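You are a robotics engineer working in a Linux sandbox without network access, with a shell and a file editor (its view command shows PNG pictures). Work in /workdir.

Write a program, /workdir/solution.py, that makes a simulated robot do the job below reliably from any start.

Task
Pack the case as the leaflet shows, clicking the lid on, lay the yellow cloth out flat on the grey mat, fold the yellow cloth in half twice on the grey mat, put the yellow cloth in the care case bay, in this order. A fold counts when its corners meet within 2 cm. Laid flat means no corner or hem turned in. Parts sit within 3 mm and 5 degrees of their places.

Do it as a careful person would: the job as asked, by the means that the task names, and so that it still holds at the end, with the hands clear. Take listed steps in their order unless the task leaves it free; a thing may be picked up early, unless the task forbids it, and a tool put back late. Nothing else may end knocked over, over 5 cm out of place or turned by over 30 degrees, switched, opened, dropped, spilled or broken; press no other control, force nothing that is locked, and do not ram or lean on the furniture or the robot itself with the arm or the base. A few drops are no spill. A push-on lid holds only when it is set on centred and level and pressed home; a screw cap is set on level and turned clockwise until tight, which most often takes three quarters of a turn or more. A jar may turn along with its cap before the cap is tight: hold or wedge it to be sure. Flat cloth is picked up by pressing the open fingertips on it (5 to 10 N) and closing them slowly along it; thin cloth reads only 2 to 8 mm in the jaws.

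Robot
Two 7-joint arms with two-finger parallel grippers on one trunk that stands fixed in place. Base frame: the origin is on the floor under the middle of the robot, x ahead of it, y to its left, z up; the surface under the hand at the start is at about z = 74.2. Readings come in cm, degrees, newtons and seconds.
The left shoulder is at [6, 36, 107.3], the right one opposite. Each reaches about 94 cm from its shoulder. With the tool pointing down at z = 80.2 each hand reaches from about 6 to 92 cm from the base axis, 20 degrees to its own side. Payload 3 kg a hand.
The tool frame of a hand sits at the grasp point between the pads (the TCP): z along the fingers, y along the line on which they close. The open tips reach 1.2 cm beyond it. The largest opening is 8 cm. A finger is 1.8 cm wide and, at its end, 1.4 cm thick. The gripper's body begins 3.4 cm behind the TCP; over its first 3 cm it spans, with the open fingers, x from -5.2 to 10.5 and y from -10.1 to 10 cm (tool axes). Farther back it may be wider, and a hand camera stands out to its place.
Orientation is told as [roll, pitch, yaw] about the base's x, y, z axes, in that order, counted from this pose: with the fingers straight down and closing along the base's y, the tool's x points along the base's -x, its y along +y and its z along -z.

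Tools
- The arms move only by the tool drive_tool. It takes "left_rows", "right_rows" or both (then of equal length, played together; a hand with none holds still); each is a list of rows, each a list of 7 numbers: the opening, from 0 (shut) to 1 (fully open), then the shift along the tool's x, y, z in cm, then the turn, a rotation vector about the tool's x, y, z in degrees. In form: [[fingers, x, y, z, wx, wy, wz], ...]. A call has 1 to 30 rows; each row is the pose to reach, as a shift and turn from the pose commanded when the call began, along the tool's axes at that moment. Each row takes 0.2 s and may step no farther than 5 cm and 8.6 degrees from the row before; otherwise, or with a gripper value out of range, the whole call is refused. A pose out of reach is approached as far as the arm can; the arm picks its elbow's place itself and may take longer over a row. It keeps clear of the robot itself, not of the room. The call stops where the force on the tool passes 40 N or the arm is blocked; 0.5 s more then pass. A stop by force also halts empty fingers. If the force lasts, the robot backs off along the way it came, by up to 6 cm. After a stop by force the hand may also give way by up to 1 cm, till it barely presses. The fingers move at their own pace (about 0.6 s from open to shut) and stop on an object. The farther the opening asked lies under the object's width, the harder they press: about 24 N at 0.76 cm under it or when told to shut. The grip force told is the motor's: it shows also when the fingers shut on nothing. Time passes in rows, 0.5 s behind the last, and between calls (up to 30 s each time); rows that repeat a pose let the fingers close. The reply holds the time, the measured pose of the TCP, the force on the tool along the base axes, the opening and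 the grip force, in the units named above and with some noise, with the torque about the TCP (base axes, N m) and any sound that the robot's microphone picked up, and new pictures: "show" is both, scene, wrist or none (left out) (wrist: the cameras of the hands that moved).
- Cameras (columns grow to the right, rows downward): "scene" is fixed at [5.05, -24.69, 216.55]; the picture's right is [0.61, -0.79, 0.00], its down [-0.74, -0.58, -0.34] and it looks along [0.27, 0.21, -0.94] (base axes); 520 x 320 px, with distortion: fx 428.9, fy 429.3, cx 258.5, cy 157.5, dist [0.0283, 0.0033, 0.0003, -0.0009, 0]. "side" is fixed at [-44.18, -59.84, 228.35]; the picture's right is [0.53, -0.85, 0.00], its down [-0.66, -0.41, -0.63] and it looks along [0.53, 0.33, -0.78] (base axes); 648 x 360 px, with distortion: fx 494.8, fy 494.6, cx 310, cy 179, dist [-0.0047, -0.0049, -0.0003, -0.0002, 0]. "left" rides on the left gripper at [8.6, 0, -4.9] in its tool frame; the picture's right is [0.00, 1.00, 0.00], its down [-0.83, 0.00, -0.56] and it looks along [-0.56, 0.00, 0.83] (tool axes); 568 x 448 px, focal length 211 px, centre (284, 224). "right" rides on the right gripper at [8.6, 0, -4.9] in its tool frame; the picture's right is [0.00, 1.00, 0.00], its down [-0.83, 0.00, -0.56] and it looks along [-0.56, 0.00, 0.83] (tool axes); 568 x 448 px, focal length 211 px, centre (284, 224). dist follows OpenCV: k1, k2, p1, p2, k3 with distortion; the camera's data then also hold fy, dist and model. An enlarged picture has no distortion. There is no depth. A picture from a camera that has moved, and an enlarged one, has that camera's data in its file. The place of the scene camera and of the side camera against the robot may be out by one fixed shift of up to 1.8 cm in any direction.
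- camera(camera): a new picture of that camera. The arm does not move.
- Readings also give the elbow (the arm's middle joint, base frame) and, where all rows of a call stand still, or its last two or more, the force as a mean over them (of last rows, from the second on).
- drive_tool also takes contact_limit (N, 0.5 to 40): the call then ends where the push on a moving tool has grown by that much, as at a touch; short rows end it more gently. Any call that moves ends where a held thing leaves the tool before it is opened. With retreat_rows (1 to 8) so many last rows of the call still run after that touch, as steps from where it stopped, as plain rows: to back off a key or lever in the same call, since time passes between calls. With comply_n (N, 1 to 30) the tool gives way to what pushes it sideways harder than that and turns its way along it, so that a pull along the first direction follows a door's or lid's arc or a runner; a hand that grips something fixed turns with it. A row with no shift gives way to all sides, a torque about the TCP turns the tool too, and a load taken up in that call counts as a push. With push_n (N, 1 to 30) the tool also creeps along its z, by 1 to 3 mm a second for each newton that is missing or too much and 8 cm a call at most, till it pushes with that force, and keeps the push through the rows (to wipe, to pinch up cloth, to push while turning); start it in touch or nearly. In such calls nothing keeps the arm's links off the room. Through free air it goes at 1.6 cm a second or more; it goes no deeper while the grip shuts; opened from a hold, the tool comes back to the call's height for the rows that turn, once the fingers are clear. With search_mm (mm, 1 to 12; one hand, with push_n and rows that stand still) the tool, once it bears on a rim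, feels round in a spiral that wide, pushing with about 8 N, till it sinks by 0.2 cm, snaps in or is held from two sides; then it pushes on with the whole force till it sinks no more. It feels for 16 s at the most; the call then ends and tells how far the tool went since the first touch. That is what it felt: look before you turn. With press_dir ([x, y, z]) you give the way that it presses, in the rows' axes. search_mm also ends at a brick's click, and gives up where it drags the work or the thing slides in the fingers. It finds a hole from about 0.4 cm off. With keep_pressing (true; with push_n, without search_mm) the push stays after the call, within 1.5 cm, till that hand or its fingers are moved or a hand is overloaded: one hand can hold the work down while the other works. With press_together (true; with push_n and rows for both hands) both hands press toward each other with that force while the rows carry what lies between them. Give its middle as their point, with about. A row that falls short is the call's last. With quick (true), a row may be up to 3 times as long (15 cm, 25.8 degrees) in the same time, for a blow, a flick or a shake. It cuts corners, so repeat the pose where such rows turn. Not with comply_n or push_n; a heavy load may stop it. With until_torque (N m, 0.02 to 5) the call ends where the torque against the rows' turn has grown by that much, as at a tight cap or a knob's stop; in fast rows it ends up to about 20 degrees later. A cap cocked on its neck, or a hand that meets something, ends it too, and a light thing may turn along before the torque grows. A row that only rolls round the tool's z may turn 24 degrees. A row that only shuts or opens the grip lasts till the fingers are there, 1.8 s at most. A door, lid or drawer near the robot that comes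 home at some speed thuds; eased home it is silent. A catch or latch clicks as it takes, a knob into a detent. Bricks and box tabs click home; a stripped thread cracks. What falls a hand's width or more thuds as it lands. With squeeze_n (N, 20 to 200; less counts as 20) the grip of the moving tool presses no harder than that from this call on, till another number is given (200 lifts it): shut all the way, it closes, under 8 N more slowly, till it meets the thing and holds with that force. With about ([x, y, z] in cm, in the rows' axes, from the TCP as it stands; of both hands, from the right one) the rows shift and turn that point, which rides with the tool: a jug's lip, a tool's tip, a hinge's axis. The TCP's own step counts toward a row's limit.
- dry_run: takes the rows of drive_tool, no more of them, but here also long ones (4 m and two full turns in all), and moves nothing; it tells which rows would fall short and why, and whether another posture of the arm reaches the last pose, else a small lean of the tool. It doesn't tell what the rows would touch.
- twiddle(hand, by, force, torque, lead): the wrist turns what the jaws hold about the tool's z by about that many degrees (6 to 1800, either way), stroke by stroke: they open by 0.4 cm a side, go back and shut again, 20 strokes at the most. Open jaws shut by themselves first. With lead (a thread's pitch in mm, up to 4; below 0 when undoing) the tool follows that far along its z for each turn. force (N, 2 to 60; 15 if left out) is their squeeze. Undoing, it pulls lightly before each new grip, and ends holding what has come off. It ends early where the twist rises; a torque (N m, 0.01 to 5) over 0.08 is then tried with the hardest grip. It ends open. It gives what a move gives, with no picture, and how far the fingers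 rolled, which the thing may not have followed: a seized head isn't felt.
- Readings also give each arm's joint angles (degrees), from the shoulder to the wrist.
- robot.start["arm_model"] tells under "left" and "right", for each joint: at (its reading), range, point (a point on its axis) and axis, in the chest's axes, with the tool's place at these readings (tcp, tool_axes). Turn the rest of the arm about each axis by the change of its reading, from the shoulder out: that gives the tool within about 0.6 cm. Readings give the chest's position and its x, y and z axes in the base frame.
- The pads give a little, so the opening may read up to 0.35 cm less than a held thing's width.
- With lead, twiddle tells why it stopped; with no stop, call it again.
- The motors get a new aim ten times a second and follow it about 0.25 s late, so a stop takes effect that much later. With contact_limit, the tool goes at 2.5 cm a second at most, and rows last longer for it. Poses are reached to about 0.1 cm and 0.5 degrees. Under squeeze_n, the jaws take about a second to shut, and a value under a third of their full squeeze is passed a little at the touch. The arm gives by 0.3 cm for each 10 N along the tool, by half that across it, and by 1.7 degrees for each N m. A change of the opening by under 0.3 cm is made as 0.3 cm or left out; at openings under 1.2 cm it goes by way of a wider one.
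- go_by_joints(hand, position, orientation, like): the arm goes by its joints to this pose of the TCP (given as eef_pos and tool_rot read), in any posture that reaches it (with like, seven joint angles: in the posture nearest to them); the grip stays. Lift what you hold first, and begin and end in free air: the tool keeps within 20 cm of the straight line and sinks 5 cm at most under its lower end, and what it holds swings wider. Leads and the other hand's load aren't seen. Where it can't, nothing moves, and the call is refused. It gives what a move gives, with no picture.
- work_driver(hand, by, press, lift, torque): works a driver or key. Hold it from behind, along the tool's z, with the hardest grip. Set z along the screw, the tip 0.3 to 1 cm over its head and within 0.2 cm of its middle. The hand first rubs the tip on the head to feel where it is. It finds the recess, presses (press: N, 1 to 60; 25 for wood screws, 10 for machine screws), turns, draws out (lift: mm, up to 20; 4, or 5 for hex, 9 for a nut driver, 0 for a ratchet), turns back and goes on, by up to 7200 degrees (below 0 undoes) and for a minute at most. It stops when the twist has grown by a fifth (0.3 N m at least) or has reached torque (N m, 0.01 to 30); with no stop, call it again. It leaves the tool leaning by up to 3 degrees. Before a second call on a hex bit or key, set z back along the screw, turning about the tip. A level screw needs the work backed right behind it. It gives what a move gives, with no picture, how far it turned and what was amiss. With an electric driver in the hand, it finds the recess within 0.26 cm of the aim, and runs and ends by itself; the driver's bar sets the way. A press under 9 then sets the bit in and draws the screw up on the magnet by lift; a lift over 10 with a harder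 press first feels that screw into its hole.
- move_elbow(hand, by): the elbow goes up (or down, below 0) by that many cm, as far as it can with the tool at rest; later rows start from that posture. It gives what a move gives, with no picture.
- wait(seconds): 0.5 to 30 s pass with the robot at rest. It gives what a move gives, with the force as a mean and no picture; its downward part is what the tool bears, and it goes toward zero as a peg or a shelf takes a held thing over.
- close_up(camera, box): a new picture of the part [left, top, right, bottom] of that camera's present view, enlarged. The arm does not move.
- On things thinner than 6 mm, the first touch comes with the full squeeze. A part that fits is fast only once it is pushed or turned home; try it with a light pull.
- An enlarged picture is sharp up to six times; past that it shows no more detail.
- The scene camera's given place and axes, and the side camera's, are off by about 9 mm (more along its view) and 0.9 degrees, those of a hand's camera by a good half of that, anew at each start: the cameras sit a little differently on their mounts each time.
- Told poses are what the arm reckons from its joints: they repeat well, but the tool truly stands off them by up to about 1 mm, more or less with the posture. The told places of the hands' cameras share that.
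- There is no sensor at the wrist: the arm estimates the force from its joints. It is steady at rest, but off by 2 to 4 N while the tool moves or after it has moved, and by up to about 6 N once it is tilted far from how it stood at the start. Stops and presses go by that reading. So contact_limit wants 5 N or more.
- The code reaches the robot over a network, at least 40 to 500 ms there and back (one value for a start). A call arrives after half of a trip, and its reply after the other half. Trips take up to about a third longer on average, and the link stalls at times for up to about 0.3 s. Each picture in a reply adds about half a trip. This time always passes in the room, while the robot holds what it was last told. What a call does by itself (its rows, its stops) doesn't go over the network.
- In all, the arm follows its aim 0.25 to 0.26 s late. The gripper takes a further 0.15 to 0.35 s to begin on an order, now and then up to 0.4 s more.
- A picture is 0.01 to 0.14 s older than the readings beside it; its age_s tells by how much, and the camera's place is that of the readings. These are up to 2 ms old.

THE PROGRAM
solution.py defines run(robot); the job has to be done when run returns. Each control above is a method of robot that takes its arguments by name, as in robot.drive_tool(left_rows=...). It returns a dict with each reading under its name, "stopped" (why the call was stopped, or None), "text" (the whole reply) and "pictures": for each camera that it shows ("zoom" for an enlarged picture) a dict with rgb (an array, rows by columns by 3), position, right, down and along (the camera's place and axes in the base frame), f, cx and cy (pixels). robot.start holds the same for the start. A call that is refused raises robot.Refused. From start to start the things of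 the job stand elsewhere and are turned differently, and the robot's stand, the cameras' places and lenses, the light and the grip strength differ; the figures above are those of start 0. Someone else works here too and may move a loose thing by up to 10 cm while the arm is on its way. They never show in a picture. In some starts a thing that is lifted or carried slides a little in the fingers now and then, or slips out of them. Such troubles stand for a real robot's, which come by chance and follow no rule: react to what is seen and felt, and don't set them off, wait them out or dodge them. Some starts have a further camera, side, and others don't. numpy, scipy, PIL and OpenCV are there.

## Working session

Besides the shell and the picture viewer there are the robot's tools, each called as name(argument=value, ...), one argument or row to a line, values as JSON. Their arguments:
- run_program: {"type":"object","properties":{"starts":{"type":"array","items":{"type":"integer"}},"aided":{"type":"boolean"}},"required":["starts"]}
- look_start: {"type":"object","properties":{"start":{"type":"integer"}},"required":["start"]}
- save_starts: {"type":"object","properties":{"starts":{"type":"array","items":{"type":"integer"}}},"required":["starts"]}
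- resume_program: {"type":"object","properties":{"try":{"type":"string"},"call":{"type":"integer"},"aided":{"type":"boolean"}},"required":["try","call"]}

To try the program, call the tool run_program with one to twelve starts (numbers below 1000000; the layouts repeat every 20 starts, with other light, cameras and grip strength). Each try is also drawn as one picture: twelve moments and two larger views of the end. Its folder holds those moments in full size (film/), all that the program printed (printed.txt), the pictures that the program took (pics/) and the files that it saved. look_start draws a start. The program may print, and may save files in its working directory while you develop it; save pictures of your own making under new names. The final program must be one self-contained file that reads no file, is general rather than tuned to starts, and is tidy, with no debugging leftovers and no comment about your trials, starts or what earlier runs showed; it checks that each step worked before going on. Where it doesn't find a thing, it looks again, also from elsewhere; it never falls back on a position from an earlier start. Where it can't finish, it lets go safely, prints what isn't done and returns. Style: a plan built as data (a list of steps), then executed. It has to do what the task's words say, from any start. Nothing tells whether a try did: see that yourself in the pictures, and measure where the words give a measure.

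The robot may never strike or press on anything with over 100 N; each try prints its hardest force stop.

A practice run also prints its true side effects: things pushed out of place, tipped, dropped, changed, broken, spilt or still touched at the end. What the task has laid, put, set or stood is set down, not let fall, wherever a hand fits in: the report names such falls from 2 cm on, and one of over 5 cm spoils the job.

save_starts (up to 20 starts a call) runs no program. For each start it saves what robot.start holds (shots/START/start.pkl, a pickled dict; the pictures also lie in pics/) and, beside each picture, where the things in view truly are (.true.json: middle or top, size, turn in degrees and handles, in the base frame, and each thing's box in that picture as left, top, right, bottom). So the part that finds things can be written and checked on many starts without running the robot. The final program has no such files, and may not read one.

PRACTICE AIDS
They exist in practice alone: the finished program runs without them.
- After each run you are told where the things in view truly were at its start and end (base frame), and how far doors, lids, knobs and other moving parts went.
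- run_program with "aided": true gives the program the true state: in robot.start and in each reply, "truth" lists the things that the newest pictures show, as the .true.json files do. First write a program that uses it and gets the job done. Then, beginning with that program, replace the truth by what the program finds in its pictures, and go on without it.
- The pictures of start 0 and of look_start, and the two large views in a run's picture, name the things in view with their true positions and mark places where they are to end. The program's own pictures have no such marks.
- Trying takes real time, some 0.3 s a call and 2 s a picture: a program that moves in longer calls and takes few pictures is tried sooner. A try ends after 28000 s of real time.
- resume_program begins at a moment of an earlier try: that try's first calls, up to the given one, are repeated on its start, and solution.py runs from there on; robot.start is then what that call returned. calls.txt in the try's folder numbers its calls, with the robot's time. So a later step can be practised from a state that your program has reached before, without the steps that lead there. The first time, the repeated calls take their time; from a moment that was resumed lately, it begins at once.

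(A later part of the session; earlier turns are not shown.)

```bash
cd /workdir && cat src/s40_rig.py src/s45_bench.py src/s60_cloth_hands.py
```

```text
# ---------------------------------------------------------------- the arms

TIP = 1.2                                       # the fingertips reach this far beyond the TCP
CAMERA_PLACE = np.array([8.6, 0.0, -4.9])       # in tool axes
CAMERA_AXES = np.array([[0.0, -0.83, -0.56], [1.0, 0.0, 0.0], [0.0, -0.56, 0.83]])
PICTURE_SIZE = np.array([568, 448])
FOCAL_LENGTH = 211.0
NEAREST, REACH = 31.5, 76.0                     # from the shoulder, on the level, with the fingers down
WRIST = 20.7                                    # from the TCP back to the wrist
SIDE = {"left": 1, "right": -1}


def pose(xy, z, yaw=0.0, pitch=0.0, roll=0.0):
    return np.array([xy[0], xy[1], z, yaw, pitch, roll], float)


def raised(place, z):
    return np.r_[place[:2], z, place[3:]]


class Rig:
    """Both arms and their cameras. A pose is [x, y, z, yaw, pitch, roll] of the TCP."""

    def __init__(self, robot):
        self.robot = robot
        self.state = robot.start
        chest = np.array(self.state["chest position"])
        self.shoulder = {h: (chest + self.state["arm_model"][h]["point"][1])[:2] for h in HANDS}
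        self.shoulder_height = chest[2]
        self.opening = {h: 8.0 for h in HANDS}
        self.mount = {h: np.zeros(6) for h in HANDS}
        self.grey = {h: np.full(3, 120.0) for h in HANDS}
        self.heard = []

    # readings

    def pose(self, hand):
        roll, pitch, yaw = self.state[hand + "_tool_rot"]
        position = self.state[hand + "_eef_pos"]
        return pose(position, position[2], self.wrist_yaw(hand, position, yaw), pitch, roll)

    def width(self, hand):
        return self.state[hand + "_width"]

    def force(self, hand):
        return np.array(self.state[hand + "_contact_force"])

    def stretch(self, hand, xy):
        return np.linalg.norm(np.asarray(xy)[..., :2] - self.shoulder[hand], axis=-1)

    def easy_yaw(self, hand, xy):
        """The yaw in the middle of the wrist's range."""
        return bearing(np.asarray(xy[:2]) - self.shoulder[hand]) - 45 * SIDE[hand]

    def wrist_yaw(self, hand, xy, yaw, period=360.0):
        """Of the yaws that equal this one up to `period`, the one nearest the middle of the wrist's range."""
        middle = self.easy_yaw(hand, xy)
        return middle + wrap(yaw - middle, period)

    def lean(self, hand, xy, yaw):
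        """The least pitch at which the hand reaches this place with this yaw; 90 if none does."""
        distance = self.stretch(hand, xy)
        shift = np.clip(distance, NEAREST, REACH) - distance
        outward = heading(yaw) @ unit(np.asarray(xy[:2]) - self.shoulder[hand])
        return float(np.degrees(np.arcsin(shift / WRIST / outward))) if abs(shift) < WRIST * abs(outward) else 90.0 * bool(shift)

    # moves

    def play(self, tracks, **options):
        """Drives the hands through these poses, one per row. Returns why it stopped early, or None."""
        base = {hand: self.pose(hand) for hand in tracks}
        done, total = 0, len(next(iter(tracks.values())))
        while done < total:
            count = min(30, total - done)
            for hand, track in tracks.items():
                turned = np.linalg.norm(np.array(track[done:done + count])[:, 3:] - base[hand][3:], axis=1)
                count = min(count, max(1, int(np.argmax(np.r_[turned, np.inf] > 120))))
            rows = {}
            for hand, track in tracks.items():
                axes = attitude(*base[hand][3:])
                rows[hand + "_rows"] = [
                    [self.opening[hand] / 8, *((p[:3] - base[hand][:3]) @ axes).tolist(),
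                     *Rotation.from_matrix(axes.T @ attitude(*p[3:])).as_rotvec(degrees=True).tolist()]
                    for p in track[done:done + count]]
                base[hand] = track[done + count - 1]
            self.state = self.robot.drive_tool(**rows, **options)
            if self.state.get("heard"):
                self.heard.append(str(self.state["heard"]))
            short = [key for key in self.state if "out of reach" in key]
            if self.state["stopped"] or short:
                return self.state["stopped"] or short[0]
            done += count
        return None

    def move(self, paths, step=4.0, rest=0, smooth=False, **options):
        """Moves the hands together through their waypoints, by at most `step` cm a row, and rests for some rows."""
        paths = {hand: np.vstack([self.pose(hand), path]) for hand, path in paths.items()}
        legs = np.max([np.maximum(np.linalg.norm(np.diff(path[:, :3], axis=0), axis=1) / step,
                                  np.linalg.norm(np.diff(path[:, 3:], axis=0), axis=1) / 7.0)
                       for path in paths.values()], 0)
        if smooth:
            marks = np.r_[0, np.cumsum(legs + 1e-6)]
            ramp = np.arange(1, np.ceil(marks[-1]) + 4)
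            pace = np.minimum(1, np.minimum(ramp, ramp[::-1]) / 4)
            times = np.cumsum(pace) / pace.sum() * marks[-1]
        else:
            marks = np.r_[0, np.cumsum(np.maximum(1, np.ceil(legs - 0.02)))]
            times = np.arange(1, marks[-1] + 1)
        times = np.r_[times, [marks[-1]] * rest]
        return self.play({hand: np.stack([np.interp(times, marks, column) for column in path.T], 1)
                          for hand, path in paths.items()}, **options)

    def go(self, hand, *path, **options):
        return self.move({hand: path}, **options)

    def unwind(self, hand, target):
        """Goes by the joints to a pose in free air, into the posture with the elbow up."""
        azimuth = bearing(target[:2] - self.shoulder[hand])
        like = [-SIDE[hand] * azimuth, 0, 0, 125, 0, 55, SIDE[hand] * (target[3] - azimuth)]
        try:
            self.state = self.robot.go_by_joints(hand=hand, position=target[:3].tolist(),
                                                 orientation=target[:2:-1].tolist(), like=like)
        except self.robot.Refused:
            pass

    def twisted(self, hand):
        return abs(self.state[hand + "_joint angles"][4]) > 60

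    def settle(self, hand, target, tolerance=0.035):
        """Takes out what is left of the way to `target`."""
        for _ in range(3):
            gap = target - self.pose(hand)
            if np.linalg.norm(gap[:2]) < tolerance and abs(gap[2]) < 0.1 and np.abs(gap[4:]).max() < 0.35:
                break
            self.go(hand, target, rest=1)

    def set_opening(self, hands, opening, **options):
        for hand in hands:
            self.opening[hand] = float(np.clip(opening, 0, 8))
        return self.play({hand: [self.pose(hand)] * 2 for hand in hands}, **options)

    def close_along(self, hand, openings, push):
        """Takes the fingers through these openings, one per row, while they press on what is under them."""
        self.opening[hand] = openings[-1]
        self.state = self.robot.drive_tool(**{hand + "_rows": [[float(o) / 8] + [0.0] * 6 for o in openings]}, push_n=push)

    def lower(self, hand, z, step=0.25, limit=5.0):
        """Goes straight down to z, and tells whether something stopped it first."""
        return self.go(hand, raised(self.pose(hand), z), step=step, contact_limit=limit) is not None

    # cameras

    @staticmethod
    def viewpoint(target, distance, yaw, pitch, straight_down=False):
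        """The pose that has the camera this far from `target`: facing it, or right above it."""
        tool = attitude(yaw, pitch)
        position = np.asarray(target) - tool @ CAMERA_PLACE + distance * (UP if straight_down else -tool @ CAMERA_AXES[:, 2])
        return pose(position, position[2], yaw, pitch)

    def look(self, hand, target=None, radius=None):
        """A picture, enlarged around `target` if one is given, with the hand itself blanked."""
        place = self.pose(hand)
        tool = attitude(*place[3:])
        if target is None:
            data = self.robot.camera(camera=hand)["pictures"][hand]
        else:
            offset = ((np.asarray(target) - place[:3]) @ tool - CAMERA_PLACE) @ CAMERA_AXES
            depth = max(offset[2], 1.0)
            half = PICTURE_SIZE / PICTURE_SIZE[1] * np.clip(radius * FOCAL_LENGTH / depth, 38, PICTURE_SIZE[1] / 2)
            middle = np.clip(PICTURE_SIZE / 2 + FOCAL_LENGTH * offset[:2] / depth, half, PICTURE_SIZE - half)
            box = np.clip(np.r_[middle - half, middle + half].round(), 0, np.tile(PICTURE_SIZE, 2))
            data = self.robot.close_up(camera=hand, box=box.astype(int).tolist())["pictures"]["zoom"]
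        picture = Picture(data, self.mount[hand], self.grey[hand])
        gap = self.width(hand) / 2
        margin = 0.8 if self.mount[hand].any() else 5.0
        for side in (1, -1):
            finger = np.r_[box_corners((-0.95, 0.95), (side * gap, side * (gap + 1.45)), (TIP, -1.0)),
                           box_corners((-1.1, 1.1), (side * (gap + 0.3), side * (gap + 2.8)), (-3.2, -4.4))]
            picture.hide(finger @ tool.T + place[:3], margin)
        picture.hide(box_corners((-3.2, 3.2), (-10.1, 10.1), (-3.4, -5.0)) @ tool.T + place[:3], margin)
        return picture


# ---------------------------------------------------------------- the job: getting one's bearings

CRUISE = 14.0  # height of the TCP over the table at which an empty hand passes over everything loose


class Bench:
    """What is known about the table, and the moves that all steps share."""

    def __init__(self, robot):
        self.rig = Rig(robot)
        self.table = None
        self.mat = None
        self.case = None
        self.feet = {}     # part -> where its foot stands
        self.lying = {}    # part -> bearing from its top to its foot; `feet` then holds its grasp point
        self.packed = []
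        self.heap = np.zeros((0, 2))  # places that the loose cloth covers

    @property
    def mat_top(self):
        return self.table + MAT_THICKNESS

    def floor_at(self, xy, radius=0.0):
        if self.case and (np.abs(self.case.local(xy)) < [CASE_LENGTH / 2, CASE_WIDTH / 2]).all():
            return self.table + (CASE_RACK if self.case.local(xy)[0] > RACK_EDGE else CASE_FLOOR)
        return self.mat_top if np.abs(self.mat.local(xy)).max() < MAT_SIDE / 2 + radius else self.table

    def case_walls(self):
        """Places, half a cm apart, along the walls of the case and of its bay."""
        along, across = np.arange(-CASE_LENGTH / 2, CASE_LENGTH / 2, 0.5), np.arange(-CASE_WIDTH / 2, CASE_WIDTH / 2, 0.5)
        return np.concatenate([self.case.world(along, side * CASE_WIDTH / 2) for side in (1, -1)]
                              + [self.case.world(a, across) for a in (-CASE_LENGTH / 2, RACK_EDGE, CASE_LENGTH / 2)])

    def seat(self, part):
        """Where the part's foot belongs."""
        if part is LID:
            return self.seat(TIN) + UP * (TIN.height + 0.35 - LID.height)
        return at(self.case.world(HOLE_ROW, HOLES[part][0]), self.table + CASE_FLOOR)

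    def hand_for(self, xy):
        return "right" if self.rig.stretch("right", xy) < REACH else "left"

    def rest_pose(self, hand):
        return pose((40, 56 * SIDE[hand]), self.table + 32)

    def fly(self, hand, target, **options):
        """Takes an empty hand to `target`, up and over whatever is on the table."""
        start = self.rig.pose(hand)
        path = [target]
        if np.linalg.norm(start[:2] - target[:2]) > 1.5 or np.abs(start[3:] - target[3:]).max() > 10:
            level = self.table + CRUISE
            path = [raised(p, level) for p in (start, target) if p[2] < level - 0.3] + path
        stopped = self.rig.go(hand, *path, **options)
        if stopped or self.rig.twisted(hand):
            note("untwist", stopped, self.rig.state[hand + "_joint angles"])
            self.give_room(hand, (0, -100 * SIDE[hand]))
            outward = target[:2] - self.rig.shoulder[hand]
            neutral = pose(self.rig.shoulder[hand] + 48 * unit(outward), self.table + 30, target[3])
            self.rig.go(hand, raised(self.rig.pose(hand), neutral[2]))
            self.rig.unwind(hand, neutral)
            stopped = self.rig.go(hand, raised(target, max(target[2], self.table + CRUISE)), target, **options)
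        return not stopped

    def park(self, hand):
        start, rest = self.rig.pose(hand), self.rest_pose(hand)
        if np.linalg.norm(start[:3] - rest[:3]) > 2:
            self.rig.go(hand, raised(start, max(start[2], self.table + CRUISE)), rest)

    def give_room(self, hand, xy):
        """Parks the other hand if it is open and near the place that this one is going to."""
        other = HANDS[1 - HANDS.index(hand)]
        if self.rig.opening[other] and (self.rig.pose(other)[1] - xy[1]) * SIDE[other] < 55:
            self.park(other)

    def view(self, hand, target, distance, yaw, pitch, radius, straight_down=False):
        """A picture of `target` from the given distance and direction, or from as near to that as the hand reaches."""
        place = self.rig.viewpoint(target, distance, yaw, pitch, straight_down)
        outward = place[:2] + WRIST * np.sin(np.radians(pitch)) * heading(yaw) - self.rig.shoulder[hand]
        length = np.linalg.norm(outward)
        place[:2] += unit(outward) * (np.clip(length, NEAREST + 1, REACH - 2) - length)
        self.give_room(hand, place)
        self.fly(hand, place, rest=1)
        return self.rig.look(hand, target, radius)

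    def get_bearings(self, table_guess=74.0):
        """Finds the mat, feels its height, calibrates both hand cameras on it and finds the case."""
        rig = self.rig
        self.table = table_guess
        rig.move({"left": [self.rest_pose("left")], "right": [pose((55, -24), self.table + 34, 0, 25)]}, rest=1)
        for xy in ((55, -24), (50, -5), (62, -14), (45, -38)):
            rig.go("right", pose(xy, self.table + 34, 0, 25), rest=1)
            survey = rig.look("right")
            self.mat = find_mat(survey, self.mat_top)
            if self.mat:
                break
        else:
            raise Trouble("the grey mat was not found")
        self.feel_mat()
        for hand in reversed(HANDS):
            self.calibrate_camera(hand)
        self.mat = find_mat(survey.remount(rig.mount["right"]), self.mat_top) or self.mat

    def feel_mat(self):
        rig = self.rig
        spot = self.mat.world(-6.0, -4.0)
        self.fly("right", pose(spot, self.mat_top + TIP + 3))
        for _ in range(4):
            rig.lower("right", self.mat_top + TIP - 3, step=0.2, limit=6.0)
            touch = rig.pose("right")
            rig.play({"right": [touch] * 4}, push_n=5)
            if rig.force("right")[2] > 2:
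                break
        else:
            raise Trouble("the mat was not felt")
        self.table = rig.pose("right")[2] - TIP - MAT_THICKNESS

    def calibrate_camera(self, hand):
        rig = self.rig
        target = at(self.mat.world(-3.0, 4.0 * SIDE[hand]), self.mat_top)
        views = [(34, 0, 26), (25, 25, 8), (25, -100, 12), (32, -70, 20), (28, -35, 30), (22, -50, 0)]
        pictures = []
        for distance, yaw, pitch in views:
            pictures.append(self.view(hand, target, distance, yaw * SIDE[hand], pitch, 17))
            if len(pictures) >= 4:
                mount, error = calibrate(pictures, self.mat, self.mat_top)
                if error < 0.05 and np.abs(mount).max() < 3:
                    rig.mount[hand] = mount
                    shown = Grid(target, 12, 1).view(pictures[0], self.mat_top)
                    rig.grey[hand] = np.nanmedian(shown.reshape(-1, 3), 0)
                    return
        raise Trouble(f"the {hand} camera could not be calibrated on the mat")

    def locate_case(self):
        for ahead, left, yaw in ((-3, -24, 0), (0, -34, 20), (-8, -14, -20)):
            target = at(self.mat.world(ahead, left), self.table)
            case = find_case(self.view("right", target, 44, yaw, 22, 40), self.table)
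            if case is None:
                continue
            row = at(case.world(HOLE_ROW, 0.0), self.table + CASE_RACK)
            if self.refit_case(self.view("right", row, 26, case.yaw, 22, 12), case, 2.0):
                return
        raise Trouble("the case was not found")

    def refit_case(self, picture, case, shift, standing=(), focus=0.0):
        """Takes the exact place of the case from its empty holes, if it lies within `shift` of `case`."""
        empty = [part for part in HOLES if part not in self.packed]
        if shift:
            case, _ = find_holes(picture, case, self.table, empty, shift, 4.5 if len(empty) > 1 else 0)
        case = fit_case(picture, case, self.table, empty, standing, focus)
        note("case", case, shift, "err", case and case.origin - where("pine care case")[:2])
        if case:
            self.case = case
            self.feet.update({part: self.seat(part) for part in self.packed})
        return bool(case)


# ---------------------------------------------------------------- the job: handling cloth

CLOTH_SIDE = 29.5


class Draper:
    """Pinches, lifts and lays the cloth."""

    def __init__(self, bench):
        self.bench, self.rig = bench, bench.rig

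    def place(self, hand, xy, z, yaw):
        """The pose at this point with the fingers as upright as the arm's reach allows."""
        outward = np.asarray(xy[:2]) - self.rig.shoulder[hand]
        distance = np.linalg.norm(outward)
        reach = np.sqrt((REACH + 1) ** 2 - max(z + WRIST - self.rig.shoulder_height, 12) ** 2)
        lean = np.degrees(np.arcsin(np.clip((np.clip(distance, NEAREST, reach) - distance) / WRIST, -0.8, 0.8)))
        axes = turn(lean * at(left_of(unit(outward)), 0.0)) @ attitude(yaw)
        roll, pitch, turned = Rotation.from_matrix(axes @ attitude()).as_euler("xyz", degrees=True)
        return pose(xy, z, yaw + wrap(turned - yaw), pitch, roll)

    def overview(self, hand, centre, half=24.0, height=40.0):
        yaw = bearing(centre[:2] - self.rig.shoulder[hand])
        target = at(centre, self.bench.table)
        return self.bench.view(hand, target, height, yaw, 22, half, straight_down=True)

    def pinch(self, hand, xy, yaw, opening=3.0, push=7, top=3.0):
        """Presses the open fingertips on the cloth and closes them along it. True if cloth is between them."""
        bench, rig = self.bench, self.rig
        floor = bench.floor_at(xy)
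        touch = self.place(hand, xy, floor + TIP, yaw)
        rig.opening[hand] = opening
        bench.fly(hand, raised(touch, touch[2] + top))
        rig.lower(hand, touch[2] - 0.5, step=0.3, limit=6.0)
        openings = [*np.linspace(opening, 0, 2 + int(2 * opening)), 0, 0]
        touched = rig.pose(hand)[2]
        rig.close_along(hand, openings, push)
        note("pinch", hand, xy, yaw, "touch", touched - floor - TIP, "end", rig.pose(hand)[2] - floor - TIP, "w", rig.width(hand))
        rig.go(hand, raised(rig.pose(hand), rig.pose(hand)[2] + 0.8), step=0.8, rest=2)
        note("   width", rig.width(hand))
        return rig.width(hand) > 0.08

    def release(self, hands, opening=3.0):
        rig = self.rig
        rig.set_opening(hands, opening)
        rig.move({hand: [raised(rig.pose(hand), rig.pose(hand)[2] + 8)] for hand in hands}, step=2.0)
```

```bash
cd /workdir && cat dev/devhead.py dev/chead.py dev/c1.py dev/x_pack.py dev/lg.sh
```

```text
import pickle, time
_T0=time.time(); _LOG=open('log.txt','w'); _RIG=[]
np.set_printoptions(precision=2,suppress=True,linewidth=200)
def note(*a):
    t=_RIG[0].state['clock'] if _RIG else 0
    print('%6.1f %4d'%(t,time.time()-_T0),*[round(float(x),2) if isinstance(x,(float,np.floating)) else (repr(x) if isinstance(x,str) and '\n' in x else x) for x in a],file=_LOG,flush=True)
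_look=Rig.look; _N=[0]
def _keep(self,hand,*a,**k):
    p=_look(self,hand,*a,**k); _N[0]+=1
    q=Picture.__new__(Picture); q.__dict__.update(p.__dict__); d=dict(q.__dict__); d['rgb']=d['rgb'].astype(np.float16)
    d.update(hand=hand,pose=self.pose(hand),width=self.width(hand),clock=self.state['clock'],truth=self.state.get('truth'))
    pickle.dump(d,open('look%03d.pkl'%_N[0],'wb')); note('   look',_N[0],hand)
    return p
Rig.look=_keep
_init=Rig.__init__
def _i(self,robot):
    if 'arm_model' not in robot.start: robot.start['arm_model']={h:{'point':[0,np.array([6,36*SIDE[h],0])]} for h in HANDS}
    _init(self,robot); _RIG[:]=[self]
Rig.__init__=_i
def truth(name):
    for t in _RIG[0].state.get('truth') or []:
        if t['name']==name: return t
_SEEN={}
def where(name):
    t=truth(name) or _SEEN.get(name)
    if not t: return np.full(3,np.nan)
    return np.array(t.get('centre') or t.get('top'),float)
def inhand(hand,part):
    r=_RIG[0]; p=r.pose(hand); tool=attitude(*p[3:]); t=truth(part.name)
    if not t: return None
    return 'true',(where(part.name)-p[:3])@tool-[0,0,part.grip-part.height/2],{k:v for k,v in t.items() if k in('tilt',)}
_play=Rig.play
def _p(self,tracks,**o):
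    r=_play(self,tracks,**o)
    for t in self.state.get('truth') or []: _SEEN[t['name']]=t
    for l in self.state['text'].split('\n'):
        if l.startswith('heard'): note('   ',l,[k for k in self.state if 'hear' in k or 'sound' in k])
    if r and 'changed by as much' not in r: note('    STOP',r[:110],self.state.get(r))
    return r
Rig.play=_p
import glob
def restore(robot):
    """dev: a Bench as it was after packing, for resumed runs"""
    bench=Bench(robot); rig=bench.rig
    t=robot.camera(camera='scene')['truth']; T={x['name']:x for x in t}
    key=np.array(T['yellow cloth']['centre'][:2]); m=np.array((T['grey mat'].get('top') or T['grey mat']['centre'])[:2])
    best=None
    for f in glob.glob('/workdir/runs/0*/bench.pkl'):
        d=pickle.load(open(f,'rb')); run=f.split('/')[-2]
        if TRY and run!=TRY: continue
        e=np.linalg.norm(d['mat']['origin']-m)
        if best is None or e<best[0]: best=(e,d,run)
    d=best[1]; bench.table=d['table']; bench.mat=Frame(**d['mat']); bench.case=Frame(**d['case']); rig.mount=d['mount']; rig.grey=d['grey']
    bench.packed=list(PARTS); bench.feet={p:bench.seat(p) for p in PARTS}
    for h in HANDS: rig.opening[h]=0. if rig.state[h+'_grasp_force']>5 else rig.width(h)
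    note('restored',best[2],bench.mat); return bench
def cloth_truth(tag=None):
    t=truth('yellow cloth') or _SEEN.get('yellow cloth')
    if not t: return np.full((4,3),np.nan)
    if tag: note(tag,np.array(t['own_corners']).tolist(),'open',t['lies_open'],'top',t['top_z'])
    return np.array(t['own_corners'])
_SHOTS=[]
def _flush():
    n=len(_SHOTS); cols=4; S=320; M=np.zeros((-(-n//cols)*S,cols*S,3),np.uint8)
    for k,(im,tag) in enumerate(_SHOTS):
        im=cv2.resize(im,(S,S),interpolation=cv2.INTER_AREA); cv2.putText(im,'%d %s'%(k,tag),(3,14),0,0.5,(0,255,255),1); M[k//cols*S:k//cols*S+S,k%cols*S:k%cols*S+S]=im
    cv2.imwrite('shots.png',M[:,:,::-1])
def show_top(picture,centre,tag,half=21,z=74.3,marks=()):
    g=Grid(centre,half,320/2/half); im=np.ascontiguousarray(np.clip(np.nan_to_num(g.view(picture,z)),0,255).astype(np.uint8)[::-1,::-1])
    def px(xy): return tuple(int(round(v)) for v in (g.size-1-g.cells(xy))[::-1])
    for k,c in enumerate(cloth_truth()):
        if np.isfinite(c).all():
            u=px(picture.on_plane(picture.pixels(c),z)); cv2.circle(im,u,3,(255,0,0),1); cv2.putText(im,str(k),(u[0]+4,u[1]),0,0.4,(255,0,0),1)
    for m in marks: cv2.drawMarker(im,px(m),(0,0,255),cv2.MARKER_CROSS,8,1)
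    _SHOTS.append((im,tag)); _flush()
def snap(tag,target=None,r=20,cam='scene'):
    """dev: enlarged view of a fixed camera"""
    rig=_RIG[0]; robot=rig.robot
    if cam not in _CAM: _CAM[cam]=robot.camera(camera=cam)['pictures'][cam]
    p=_CAM[cam]; target=np.array(target if target is not None else (truth('yellow cloth') or _SEEN['yellow cloth'])['centre'],float)
    d=target-np.array(p['position']); z=d@p['along']; u=np.array([p['cx']+p['f']*(d@p['right'])/z,p['cy']+p['f']*(d@p['down'])/z]); k=r*p['f']/z
    H,W=p['rgb'].shape[:2]; u=np.clip(u,k,np.array([W,H])-k)
    o=robot.close_up(camera=cam,box=[int(u[0]-k),int(u[1]-k),int(u[0]+k),int(u[1]+k)])
    _SHOTS.append((np.ascontiguousarray(o['pictures']['zoom']['rgb']),tag)); _flush()
_CAM={}
def hand_snap(hand,tag,target=None,r=None):
    rig=_RIG[0]
    if target is None: im=rig.robot.camera(camera=hand)['pictures'][hand]['rgb']; im=im[:,60:-60]
    else:
        im=np.clip(np.nan_to_num(_look(rig,hand,target,r).rgb),0,255).astype(np.uint8); w=(im.shape[1]-im.shape[0])//2; im=im[:,w:im.shape[1]-w] if w>0 else im
    _SHOTS.append((np.ascontiguousarray(im),tag)); _flush()
TRY=None
def survey_cloth(dr,hand,centre,tag,half=21,picture=None):
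    p=picture or dr.overview(hand,np.asarray(centre,float)[:2]); o=Outline(p,centre,dr.bench.table+0.3); tips=o.tips()
    C=cloth_truth(tag); note('   area',o.area,o.whole)
    for t in tips: note('   tip',t.xy,round(bearing(t.inward)),'angle',round(t.angle),t.crooked,'true',int(np.argmin(np.linalg.norm(C[:,:2]-t.xy,axis=1))),np.linalg.norm(C[:,:2]-t.xy,axis=1).min())
    show_top(p,o.centre,tag,half,marks=[t.xy for t in tips]); return o,tips,C
def near_tip(tips,xy): return min(tips,key=lambda t:np.linalg.norm(t.xy-xy[:2]))
def pinch_tip(dr,hand,t,inset=1.8,prefer=None,**k):
    yaw=dr.rig.wrist_yaw(hand,t.xy,bearing(t.inward),180) if prefer is None else prefer+wrap(bearing(t.inward)-prefer,180)
    return dr.pinch(hand,t.xy+inset*t.inward,yaw,**k)
def pair(dr,mid,z,span,yaws=(-90,90)):
    return {h:dr.place(h,np.asarray(mid)+[0,SIDE[h]*span/2],z,y) for h,y in zip(HANDS,yaws)}
def through(rig,*stations,**k):
    return rig.move({h:[s[h] for s in stations] for h in stations[0]},**k)
def two_lay(dr,span,way,end_yaws=(-90,90),drop=26.,tag=''):
    rig,bench=dr.rig,dr.bench; T=bench.mat_top; M=bench.mat.origin+[0,2]
    up={h:raised(rig.pose(h),T+14) for h in HANDS}
    r=through(rig,up,pair(dr,M-[way*14,0],T+drop+5,span),step=3,smooth=True,rest=2); cloth_truth('hung '+tag); note(r,[rig.width(h) for h in HANDS],[rig.force(h) for h in HANDS])
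    r=through(rig,pair(dr,M-[way*14,0],T+drop+1,span),pair(dr,M+[way*8,0],T+4.5,span,end_yaws),pair(dr,M+[way*11.7,0],T+TIP+.4,span,end_yaws),step=3,smooth=True,rest=1); cloth_truth('laid '+tag); note(r,[rig.width(h) for h in HANDS])
def which(robot):
    for s in range(20):
        d=pickle.load(open('/workdir/shots/%d/start.pkl'%s,'rb'))
        if np.abs(np.array(d['left_eef_pos'])-robot.start['left_eef_pos']).max()<.05 and np.abs(np.array(d['right_eef_pos'])-robot.start['right_eef_pos']).max()<.05: return s
def quick_bench(robot):
    """dev: a Bench from the truth, without calibration"""
    bench=Bench(robot); T={x['name']:x for x in robot.start['truth']}
    bench.table=74.; bench.mat=Frame(np.array(T['grey mat']['top'][:2]),0.); bench.case=Frame(bench.mat.origin+[-3,-32.5],0.)
    _SEEN.update(T)
    for h in HANDS:
        p=Picture(robot.start['pictures'][h]); v=Grid(bench.mat.origin,14,1).view(p,74.2).reshape(-1,3)
        if np.isfinite(v[:,0]).sum()>50: bench.rig.grey[h]=np.nanmedian(v,0)
        bench.rig.mount[h]=np.full(6,1e-6)
    return bench
def slow_pinch(dr,hand,xy,yaw,opening,push=7,rate=2,tag='',pics=True,lift=1.5):
    bench,rig=dr.bench,dr.rig; T=bench.floor_at(xy)
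    touch=dr.place(hand,xy,T+TIP,yaw); rig.opening[hand]=opening
    bench.fly(hand,raised(touch,touch[2]+1.5)); rig.lower(hand,touch[2]-.5,step=.3,limit=6.); z0=rig.pose(hand)[2]-touch[2]
    if pics: hand_snap(hand,tag+' touch',at(xy,T),5)
    rig.close_along(hand,[*np.linspace(opening,0,2+int(rate*opening))[-28:],0,0],push); a=(z0,rig.pose(hand)[2]-touch[2],rig.width(hand),rig.state[hand+'_grasp_force'],rig.force(hand)[2],rig.state['stopped'],[k for k in rig.state if 'reach' in k])
    rig.go(hand,raised(rig.pose(hand),touch[2]+lift),step=1,rest=2); note('RES',tag,*a,'->',rig.width(hand),rig.state[hand+'_grasp_force'])
    if pics: hand_snap(hand,tag+' held %.2f'%rig.width(hand),at(xy,T),5)
    return rig.width(hand)>.1
def spread(dr,hand,opening=4.,push=4):
    rig=dr.rig; p=rig.pose(hand)
    rig.lower(hand,dr.bench.floor_at(p)+TIP-.3,step=.3,limit=6.)
    rig.close_along(hand,[0,*np.linspace(0,opening,2+int(2*opening)),opening],push)
    rig.go(hand,raised(rig.pose(hand),p[2]+6),step=2)
Picture.hide_=Picture.hide
def raw_snap(hand,*a,**k):
    Picture.hide=lambda *a:None
    try: _hs(hand,*a,**k)
    finally: Picture.hide=Picture.hide_
_hs=hand_snap; hand_snap=raw_snap
TRY='009_start0'
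def run(robot):
    bench=restore(robot); rig=bench.rig; dr=Draper(bench); M=bench.mat.origin+[0,1]; T=bench.mat_top
    if not slow_pinch(dr,'right',np.array([62.03,-19.63])+1.8*heading(105),115,3.,tag='r',pics=False): return
    for k in range(2):
        if slow_pinch(dr,'left',np.array([42.,.61])+2.4*heading(-7),-7,5.,8,1.5,tag='l'): break
    else: return
    S=26.3
    up={h:raised(rig.pose(h),T+16) for h in HANDS}
    r=through(rig,up,pair(dr,M+[15,0],T+33,S),step=3,smooth=True,rest=3); cloth_truth('hung'); note(r,[rig.width(h) for h in HANDS],[rig.force(h) for h in HANDS])
    snap('hung',at(M+[15,0],T+15),25)
    E=(-45,45)
    r=through(rig,pair(dr,M+[15,0],T+29,S),pair(dr,M+[-8,0],T+5,S,E),pair(dr,M+[-13.3,0],T+TIP+.8,S,E),step=3,smooth=True,rest=1); cloth_truth('laid'); note(r,[rig.width(h) for h in HANDS])
    hand_snap('left','l laid',rig.pose('left')[:3],6); hand_snap('right','r laid',rig.pose('right')[:3],6)
    spread(dr,'left',5); dr.release(['right'])
    o,tips,C=survey_cloth(dr,'right',M,'flat')
def run(robot):
    bench=Bench(robot); pk=Packer(bench)
    bench.get_bearings(); note('table',bench.table,bench.mat,bench.rig.mount)
    bench.locate_case(); pk.survey()
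    try:
        for part in PARTS: pk.pack(part)
    except Trouble as e:
        note('TROUBLE',e); print('TROUBLE',e)
    bench.park('right'); bench.park('left')
    pickle.dump({k:v for k,v in bench.__dict__.items() if k in('table',)}|{'mat':bench.mat.__dict__,'case':bench.case.__dict__,'mount':bench.rig.mount,'grey':bench.rig.grey},open('bench.pkl','wb'))
#!/bin/bash
# compact log view: lg.sh run [grep-pattern] 
grep -v "look " /workdir/runs/$1/log.txt | grep -E "${2:-.}" | sed "s/array//g; s/'true', //; s/  */ /g; s/stopped in row//; s/; the comm[a-z ,']*//; s/Frame(origin=//; s/np.float64//g" | awk '{$2=""; print}' | cut -c1-${3:-150}
```

```bash
cd /workdir && cat src/s50_pack.py
```

```text
# ---------------------------------------------------------------- the job: packing

def gap_to_box(local, radius, xs, ys):
    """Distance on the level from a disc to a box."""
    out = np.maximum([xs[0] - local[0], ys[0] - local[1]], [local[0] - xs[1], local[1] - ys[1]])
    return np.linalg.norm(np.maximum(out, 0)) + min(out.max(), 0) - radius


def gaps_to(places, points):
    """For each place, the distance on the level to the nearest of these points."""
    places = np.asarray(places, float)[..., None, :2]
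    return np.linalg.norm(places - np.asarray(points)[:, :2], axis=-1).min(-1, initial=99.0)


@dataclass
class Hold:
    """A part in a hand: the hand's pitch, how far the part hangs below the TCP, and how far it reaches out."""
    hand: str
    part: Part
    pitch: float
    depth: float
    radius: float
    width: float = 0.0

    def pose(self, base, yaw):
        """The pose of the hand that puts the part's underside there."""
        return pose(base, base[2] + self.depth, yaw, self.pitch)


class Packer:
    """Puts the parts into the case. The right hand serves the case; the left hands parts over by way of the mat."""

    def __init__(self, bench):
        self.bench, self.rig = bench, bench.rig
        self.mistaken = {part: [] for part in PARTS}  # places where a closer look did not find the part

    # looking

    def survey(self, parts=PARTS, near=None):
        """Finds these parts, standing or lying. It looks around `near` first, then from more sides until all are seen."""
        bench = self.bench
        views = [(hand, bench.mat.world(ahead, left), yaw) for hand, ahead, left, yaw in (
            ("left", -4, 34, 0), ("left", -6, 30, -75), ("right", -6, -6, 40), ("right", -4, -28, 0),
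            ("left", -10, 38, 40), ("left", 4, 30, -130), ("right", -4, -14, -30), ("right", -12, -2, 110))]
        if near is not None:
            hand = "left" if self.rig.stretch("right", near) > REACH - 14 else "right"
            views = [(hand, near, self.rig.easy_yaw(hand, near) + 45 * side) for side in (1, -1)] + views
        for part in parts:
            bench.feet.pop(part, None)
            bench.lying.pop(part, None)
        pictures = []
        for hand, target, yaw in views:
            pictures.append(bench.view(hand, at(target, bench.table), 38, yaw, 12, 25))
            if len(pictures) < 2:
                continue
            heap = cloth_places(pictures, bench.mat.world(0.0, 25.0), bench.table + 1.5)
            bench.heap = heap if len(heap) > 0.7 * len(bench.heap) else bench.heap
            for part in sorted(set(parts) - set(bench.feet), key=(LID, TIN, BOTTLE, ROUGE, BRUSH).index):
                self.spot(part, pictures, *((near, 18) if near is not None and len(pictures) == 2
                                            else (bench.mat.world(-2.0, 5.0), 55)))
            if len(bench.feet) == len(PARTS):
                return
        raise Trouble("not found: " + ", ".join(part.name for part in PARTS if part not in bench.feet))

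    def spot(self, part, pictures, centre, half):
        """Notes where the part is, if these pictures show it plainly."""
        bench = self.bench
        taken = [(foot, other.radius) for other, foot in bench.feet.items()] + [(xy, 0.5) for xy in self.mistaken[part]]
        xy, score = find_standing(part, pictures, centre, half, bench.table, taken)
        note("survey", part.name, xy, score)
        if part.bands and score < 0.6:
            grasp, yaw, lying = find_lying(part, pictures, centre, half, bench.table)
            note("   lying", grasp, yaw, lying)
            if lying > max(score, 0.34):
                xy, score, bench.lying[part] = grasp, lying, yaw
        if part in bench.lying or score > (0.58 if part is TIN and gaps_to(xy, bench.heap) < 1 and len(pictures) < 4 else 0.4):
            bench.feet[part] = at(xy, bench.floor_at(xy, part.radius))

    def sight(self, hand, part, foot, reach=4.0):
        """The exact place of a part that stands within `reach` of `foot`, or None."""
        picture = self.rig.look(hand, foot + UP * part.height / 2, 3 + part.height / 3 + reach / 2)
        xy, score = find_standing(part, [picture], foot, reach, foot[2])
        if score < 0.22:
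            note("sight", part.name, "none", score)
            return None
        xy, share = fit_standing(part, picture, xy, foot[2])
        note("sight", part.name, xy, score, share, "err", xy - where(part.name)[:2])
        return xy if share > 0.55 else None

    def touches_cloth(self, hand, part):
        """Whether the cloth stands against the part. Where it may, a look from straight above tells."""
        bench = self.bench
        foot = bench.feet[part]
        if gaps_to(foot, bench.heap) > part.radius + 3.5:
            return False
        yaw = bearing(foot[:2] - self.rig.shoulder[hand])
        picture = bench.view(hand, foot + UP * 3, 24, yaw, 15 if self.rig.stretch(hand, foot) > 55 else 30, 18,
                             straight_down=True)
        heap = cloth_places([picture], foot, bench.table + 3)
        bench.heap = np.r_[bench.heap[gaps_to(bench.heap, [foot]) > 8],
                           heap[np.abs(gaps_to(heap, [foot]) - part.radius - 4.2) < 4]]
        note("cloth gap", part.name, gaps_to(foot, bench.heap) - part.radius)
        return gaps_to(foot, bench.heap) < part.radius + 1.2

    # planning

    def clearances(self, part, xy, yaw, opening):
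        """How far the hand, holding `part` at xy, keeps from each other part."""
        level = self.bench.floor_at(xy, part.radius) + (TIP + 0.3 if part in self.bench.lying else part.grip)
        gaps = {}
        for other, foot in self.bench.feet.items():
            if other is part:
                continue
            local = Frame(np.asarray(xy[:2]), yaw).local(foot)
            above = foot[2] + other.height - level
            side = opening / 2 + np.interp(above, [0, 3.4], [1.5, 2.8])
            gaps[other] = gap_to_box(local, other.radius, (-1.1, 1.1), (-side, side)) if above > -TIP - 0.3 else 9.0
            if above > 3.4 - 0.5:
                gaps[other] = min(gaps[other], gap_to_box(local, other.radius, (-10.5, 5.2), (-10.1, 10.1)))
        return gaps

    def best_yaw(self, hand, part, xy):
        """The best yaw for handling the part at xy, and the parts that are in the way even so."""
        bench = self.bench
        opening = 2 * part.radius + 1.8
        soft = np.r_[bench.heap, bench.case_walls()]
        choices = []
        for yaw in bench.lying[part] + np.arange(-720, 360, 180) if part in bench.lying else np.arange(-270.0, 270.0, 10.0):
            lean = abs(self.rig.lean(hand, xy, yaw))
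            if abs(yaw - self.rig.easy_yaw(hand, xy)) > 135:
                continue
            gaps = self.clearances(part, xy, yaw, opening)
            blockers = [other for other, gap in gaps.items() if gap < 0.7]
            ahead, aside = np.abs(Frame(np.asarray(xy[:2]), yaw).local(soft)).T
            under_fingers = np.sum((ahead < 1.5) * np.interp(aside, [part.radius + 0.8, opening / 2 + 2.2], [0.6, 0]))
            under_body = np.sum((ahead < 8) & (aside < 9))
            cost = (10 * len(blockers) - min([2.5, *gaps.values()]) + under_fingers + 0.002 * under_body
                    + abs(yaw) / 150 + (lean / 5) ** 2)
            choices.append((cost, yaw, blockers))
        return min(choices, key=lambda choice: choice[0])[1:]

    def free_spot(self, hold):
        """A place on the mat within reach of both the holding hand and the right one, clear of other things."""
        bench, rig, part = self.bench, self.rig, hold.part
        spots = bench.mat.world(*np.meshgrid(np.arange(-14, 14.1, 2), np.arange(-14, 14.1, 2))).reshape(-1, 2)
        merit = 2 * np.minimum(gaps_to(spots, bench.heap), 9) + 2 * np.minimum(gaps_to(spots, bench.case_walls()), 12)
        for hand in {hold.hand, "right"}:
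            stretch = rig.stretch(hand, spots)
            merit -= 3 * np.abs(stretch - np.clip(stretch, NEAREST + 5, REACH - 3))
        for other, foot in bench.feet.items():
            if other is not part:
                distance = gaps_to(spots, [foot])
                merit += 3 * np.minimum(distance, 8) + (abs(other.height - part.height) > 2.4) * np.minimum(distance, 17)
        shared = spots[np.argmin(np.maximum(*(rig.stretch(hand, spots) for hand in HANDS)))]
        away = gaps_to(spots, [shared])
        merit += 0.8 * np.minimum(away, 17) if part.height > 5 and LID not in bench.packed else -0.05 * away
        return spots[np.argmax(merit - 0.02 * gaps_to(spots, [bench.feet[part]]))]

    def carry_levels(self, hold, places):
        """For each place, the height of the TCP at which the part and the hand clear everything there."""
        bench, part = self.bench, hold.part
        things = [([foot], other.radius, foot[2] + other.height) for other, foot in bench.feet.items() if other is not part]
        things += [(bench.case_walls(), 0.5, bench.table + CASE_HEIGHT), (bench.heap, 0.5, bench.table + 6.5)]
        levels = np.full(len(places), bench.mat_top + 1.8 + hold.depth)
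        for points, radius, top in things:
            gaps = gaps_to(places, points) - radius
            levels = np.maximum(levels, np.select([gaps < hold.radius + 1.2, gaps < part.radius + 4.0, gaps < 16],
                                                  [top + 1.5 + hold.depth, top + 1.2 + TIP, top + 1.5 - 3.4]))
        return levels

    # handling

    def pick(self, hand, part, high):
        """Takes hold of the part where it stands, by its very top if `high`. None if that did not work."""
        bench, rig = self.bench, self.rig
        foot = bench.feet[part]
        yaw, _ = self.best_yaw(hand, part, foot)
        depth = max(part.grip, part.height - 0.1) if high else part.grip
        hold = Hold(hand, part, np.clip(rig.lean(hand, foot, yaw), -15, 20), depth, part.radius, part.width_at(depth))
        bench.give_room(hand, foot)
        rig.opening[hand] = min(8.0, 2 * part.radius + (0.9 if high else 1.8))
        tallest = max(f[2] + p.height for p, f in bench.feet.items() if np.linalg.norm(f[:2] - foot[:2]) < 17)
        hover = max(foot[2] + part.height + 3.5, tallest - 1.0, foot[2] + 8.0)
        bench.fly(hand, raised(hold.pose(foot, yaw), hover), rest=1)
        xy = self.sight(hand, part, foot)
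        if xy is None:
            self.mistaken[part].append(foot)
            self.survey([part], foot[:2])
            return None
        self.mistaken[part].clear()
        bench.feet[part] = at(xy, bench.floor_at(xy, part.radius))
        if np.linalg.norm(xy - foot[:2]) > 1.0:
            return None
        return self.close_on(hold, hold.pose(bench.feet[part], yaw), part.height - depth)

    def close_on(self, hold, grasp, proud):
        """Comes down on a part that stands `proud` over the pose `grasp`, and grips it. None if that did not work."""
        rig, hand = self.rig, hold.hand
        hover = rig.pose(hand)[2]
        rig.go(hand, raised(grasp, hover), raised(grasp, grasp[2] + proud + TIP + 0.6), step=2.0)
        rig.go(hand, grasp, step=0.5, contact_limit=8)
        if rig.pose(hand)[2] < grasp[2] + 0.4:
            rig.settle(hand, grasp, 0.06)
            rig.set_opening([hand], 0)
            note("gripped", hold.part.name, rig.width(hand), rig.pose(hand) - grasp, grasp[3:], inhand(hand, hold.part))
            if abs(rig.width(hand) - hold.width + 0.1) < 0.4:
                return hold
            rig.set_opening([hand], hold.width + 1.0)
        note("blocked", rig.pose(hand), grasp, rig.force(hand))
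        rig.go(hand, raised(rig.pose(hand), hover), step=2.0)
        self.survey([hold.part], grasp[:2])
        return None

    def let_go(self, hold):
        rig, hand, part = self.rig, hold.hand, hold.part
        rig.set_opening([hand], max(rig.width(hand), hold.width) + 0.7)
        rig.opening[hand] = max(rig.opening[hand], 2 * part.radius + 0.6)
        place = rig.pose(hand)
        clear = place[2] + part.height - hold.depth + TIP + 0.5
        rig.go(hand, raised(place, clear), raised(place, max(clear + 2.0, self.bench.table + 10)), step=1.5, rest=1)

    def kept(self, hold):
        """Whether the part is still in the fingers. If it is not, it is looked for."""
        rig, hand = self.rig, hold.hand
        if rig.state["stopped"]:
            rig.play({hand: [rig.pose(hand)] * 3})
        if rig.width(hand) > hold.width - 0.8:
            return True
        place = rig.pose(hand)
        note("LOST", hold.part.name, place, inhand(hand, hold.part))
        rig.go(hand, raised(place, self.bench.table + CRUISE + 3), step=2.0)
        self.survey([hold.part], place[:2])
        return False

    def carry(self, hold, target):
        """Takes the held part to the pose `target`, no higher than is needed. False if it got lost on the way."""
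        rig, hand = self.rig, hold.hand
        for extra in (0.0, 3.0):
            start = rig.pose(hand)
            path = np.linspace(start, target, 2 + int(np.linalg.norm(target[:2] - start[:2])))
            apart = np.linalg.norm(path[:, None, :2] - path[:, :2], axis=-1)
            path[:, 2] = (self.carry_levels(hold, path) - 0.8 * np.maximum(apart - 2.5, 0)).max(1) + extra
            stopped = (rig.go(hand, path[0], step=1.5, smooth=True)
                       or rig.go(hand, *path, target, step=2.0, smooth=True, rest=1))
            if not self.kept(hold):
                return False
            if not stopped:
                note("held", hold.part.name, inhand(hand, hold.part))
                return True
        raise Trouble(f"the way with the {hold.part.name} is blocked")

    def set_down(self, hold, spot=None, yaw=None):
        """Puts the held part on the mat, by default on a free spot. False if it got lost on the way."""
        bench, rig, hand = self.bench, self.rig, hold.hand
        spot = at(self.free_spot(hold) if spot is None else spot, bench.mat_top)
        yaw = self.best_yaw(hand, hold.part, spot)[0] if yaw is None else yaw
        bench.give_room(hand, spot)
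        if not self.carry(hold, hold.pose(spot + UP * 1.8, yaw)):
            return False
        rig.lower(hand, spot[2] + hold.depth - 0.4, step=0.2)
        self.let_go(hold)
        bench.feet[hold.part] = spot
        return True

    def stand_up(self, part):
        """One step toward standing a fallen part up: it is laid on the mat foot to the robot, and from there raised."""
        bench, rig = self.bench, self.rig
        hand = bench.hand_for(bench.feet[part])
        rig.opening[hand] = 2 * part.radius + 2.0
        above = bench.view(hand, bench.feet[part], 22, self.best_yaw(hand, part, bench.feet[part])[0], 10, 10, True)
        xy, bearing_to_foot, score = find_lying(part, [above], bench.feet[part], 10, bench.feet[part][2])
        note("lying", part.name, xy, bearing_to_foot, score, where(part.name))
        if score < 0.25:
            self.survey([part], xy)
            return
        bench.feet[part], bench.lying[part] = at(xy, bench.floor_at(xy)), bearing_to_foot
        spots = bench.mat.world(*np.meshgrid(np.arange(0.0, 11, 2), np.arange(-6.0, 11, 2))).reshape(-1, 2)
        things = np.r_[bench.heap, bench.case_walls(), [f[:2] for p, f in bench.feet.items() if p is not part]]
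        room = gaps_to(spots[:, None] - np.outer([0, 6, 12, 18], [1, 0]), things).min(1)
        spot = spots[np.argmax(np.minimum(room, 13) - np.maximum(rig.stretch(hand, spots) - REACH + 8, 0))]
        backward = rig.wrist_yaw(hand, spot, 180.0)
        ready = np.linalg.norm(xy - spot) < 3 and abs(wrap(bearing_to_foot - 180)) < 15
        yaw = backward + wrap(bearing_to_foot - 180) if ready else self.best_yaw(hand, part, xy)[0]
        hold = Hold(hand, part, -20.0 if ready else 0.0, max(part.lying_height, TIP + 0.4), part.grip, 2 * part.lying_height)
        grasp = hold.pose(bench.feet[part], yaw)
        bench.fly(hand, raised(grasp, bench.table + 11))
        if not self.close_on(hold, grasp, 2 * part.radius - hold.depth):
            return
        if not ready:
            if self.set_down(hold, spot, rig.wrist_yaw(hand, spot, 180 + yaw - bearing_to_foot)):
                bench.lying[part] = 180.0
            return
        upright = pose(xy, bench.mat_top + part.grip + 1.5, yaw, hold.pitch + 90)
        rig.go(hand, raised(grasp, upright[2]), upright, step=1.5, rest=1)
        if self.kept(hold):
            rig.lower(hand, upright[2] - 2.2, step=0.15)
            rig.set_opening([hand], rig.opening[hand] + hold.width + 2.0)
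            back = rig.pose(hand) + np.r_[-5 * attitude(*upright[3:])[:, 2], 0, 0, 0]
            rig.go(hand, back, raised(back, bench.table + 20), pose(back, bench.table + 20, yaw), step=2.0)
            del bench.lying[part]

    def fetch(self, part):
        """Gets the part into the right hand, first moving aside whatever stands in the way."""
        bench = self.bench
        wanted = [part]
        for _ in range(20):
            current = wanted[-1]
            hand = bench.hand_for(bench.feet[current])
            tangled = current not in bench.lying and self.touches_cloth(hand, current)
            blockers = [other for other in self.best_yaw(hand, current, bench.feet[current])[1]
                        if other not in wanted and other not in bench.packed]
            if blockers:
                wanted.append(max(blockers, key=lambda other: other.height))
            elif current in bench.lying:
                self.stand_up(current)
            elif hold := self.pick(hand, current, tangled):
                if current is part and hand == "right" and not tangled:
                    return hold
                if self.set_down(hold) and current is not part:
                    wanted.pop()
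                if tangled:
                    bench.heap = bench.heap[:0]
                    self.survey([])
        raise Trouble(f"the {part.name} could not be picked up")

    def line_up(self, hold):
        """Brings the held part next to its seat and takes the case's exact place. False if the part got lost."""
        bench, part = self.bench, hold.part
        for _ in range(3):
            hover = bench.table + (CASE_FLOOR + TIN.height + 1.8 if part is LID else CASE_HEIGHT + 1.5)
            beyond = at(bench.seat(part)[:2] + 2.5 * heading(bench.case.yaw), hover)
            if not self.carry(hold, hold.pose(beyond, bench.case.yaw)):
                return False
            standing = [(part, beyond)] + [(p, bench.seat(p)) for p in bench.packed]
            picture = self.rig.look("right", at(bench.seat(part), bench.table + CASE_RACK), 10.0)
            focus = bench.case.local(bench.seat(part))[1]
            if any(bench.refit_case(picture, bench.case, shift, standing, focus) for shift in (0, 1.5)):
                return True
            self.rig.go("right", raised(self.rig.pose("right"), bench.table + CRUISE + hold.depth + 3), step=2.0)
            bench.locate_case()
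        raise Trouble("the holes of the case were not seen")

    def over_seat(self, hold, height):
        """Holds the part this high over its seat, and gives the pose of the hand with the part seated."""
        rig = self.rig
        seated = hold.pose(self.bench.seat(hold.part), self.bench.case.yaw)
        above = raised(seated, seated[2] + height)
        rig.go("right", raised(seated, max(rig.pose("right")[2], above[2])), above, step=0.8, rest=1)
        rig.settle("right", above)
        return seated

    def insert(self, hold):
        """Lowers the held part into its hole, feeling for it if it meets the rim. False if it does not go in."""
        rig = self.rig
        seated = self.over_seat(hold, CASE_RACK - CASE_FLOOR + 0.5)
        for _ in range(3):
            rig.lower("right", seated[2] - 0.4, step=0.2)
            note("lowered", rig.pose("right") - seated, rig.force("right"))
            if rig.pose("right")[2] < seated[2] + 0.7 or rig.width("right") < hold.width - 0.8:
                self.let_go(hold)
                return True
            rig.play({"right": [rig.pose("right")] * 3}, push_n=5, search_mm=3)
            note("searched", rig.pose("right") - seated, rig.force("right"))
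        return False

    def click_on(self, hold):
        """Sets the held lid on the tin and presses it home. True once it has been heard to snap."""
        rig = self.rig
        seated = self.over_seat(hold, LID.height + 0.4)
        rig.heard.clear()
        rig.lower("right", seated[2] - 0.4, step=0.15)
        note("lowered", rig.pose("right") - seated, rig.force("right"))
        rig.play({"right": [rig.pose("right")] * 8}, push_n=15)
        note("pushed", rig.pose("right") - seated, rig.force("right"))
        self.let_go(hold)
        top = self.bench.seat(LID) + UP * LID.height
        touch = pose(top, top[2] + TIP, seated[3])
        rig.opening["right"] = 1.5
        for _ in range(3):
            rig.go("right", raised(touch, rig.pose("right")[2]), raised(touch, touch[2] + 1.2), step=2.0, rest=1)
            rig.lower("right", touch[2] - 0.5, step=0.2)
            rig.play({"right": [rig.pose("right")] * 10}, push_n=30)
            proud = rig.pose("right")[2] - touch[2]
            note("pressed", proud, rig.force("right"), rig.heard)
            rig.go("right", raised(rig.pose("right"), self.bench.table + 10), step=1.5, rest=1)
            if any("snap" in sound or "click" in sound for sound in rig.heard):
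                return True
        return proud < 0.15

    def seated(self, part):
        """Whether the part is seen standing in its seat."""
        seat = self.bench.seat(part)
        xy = self.sight("right", part, seat, 1.0)
        note("seated", part.name, None if xy is None else xy - seat[:2])
        return xy is not None and np.linalg.norm(xy - seat[:2]) < 0.6

    def pack(self, part):
        """Puts one part in its place and sees that it is there."""
        bench = self.bench
        for _ in range(8):
            hold = self.fetch(part)
            if not self.line_up(hold):
                continue
            placed = self.click_on(hold) if part is LID else self.insert(hold)
            if placed and self.seated(part):
                bench.feet[part] = bench.seat(part)
                bench.packed.append(part)
                return
            if placed or part is LID:
                self.survey([part], bench.seat(part)[:2])
            elif self.set_down(hold):
                bench.locate_case()
        raise Trouble(f"the {part.name} did not go into its place")
```

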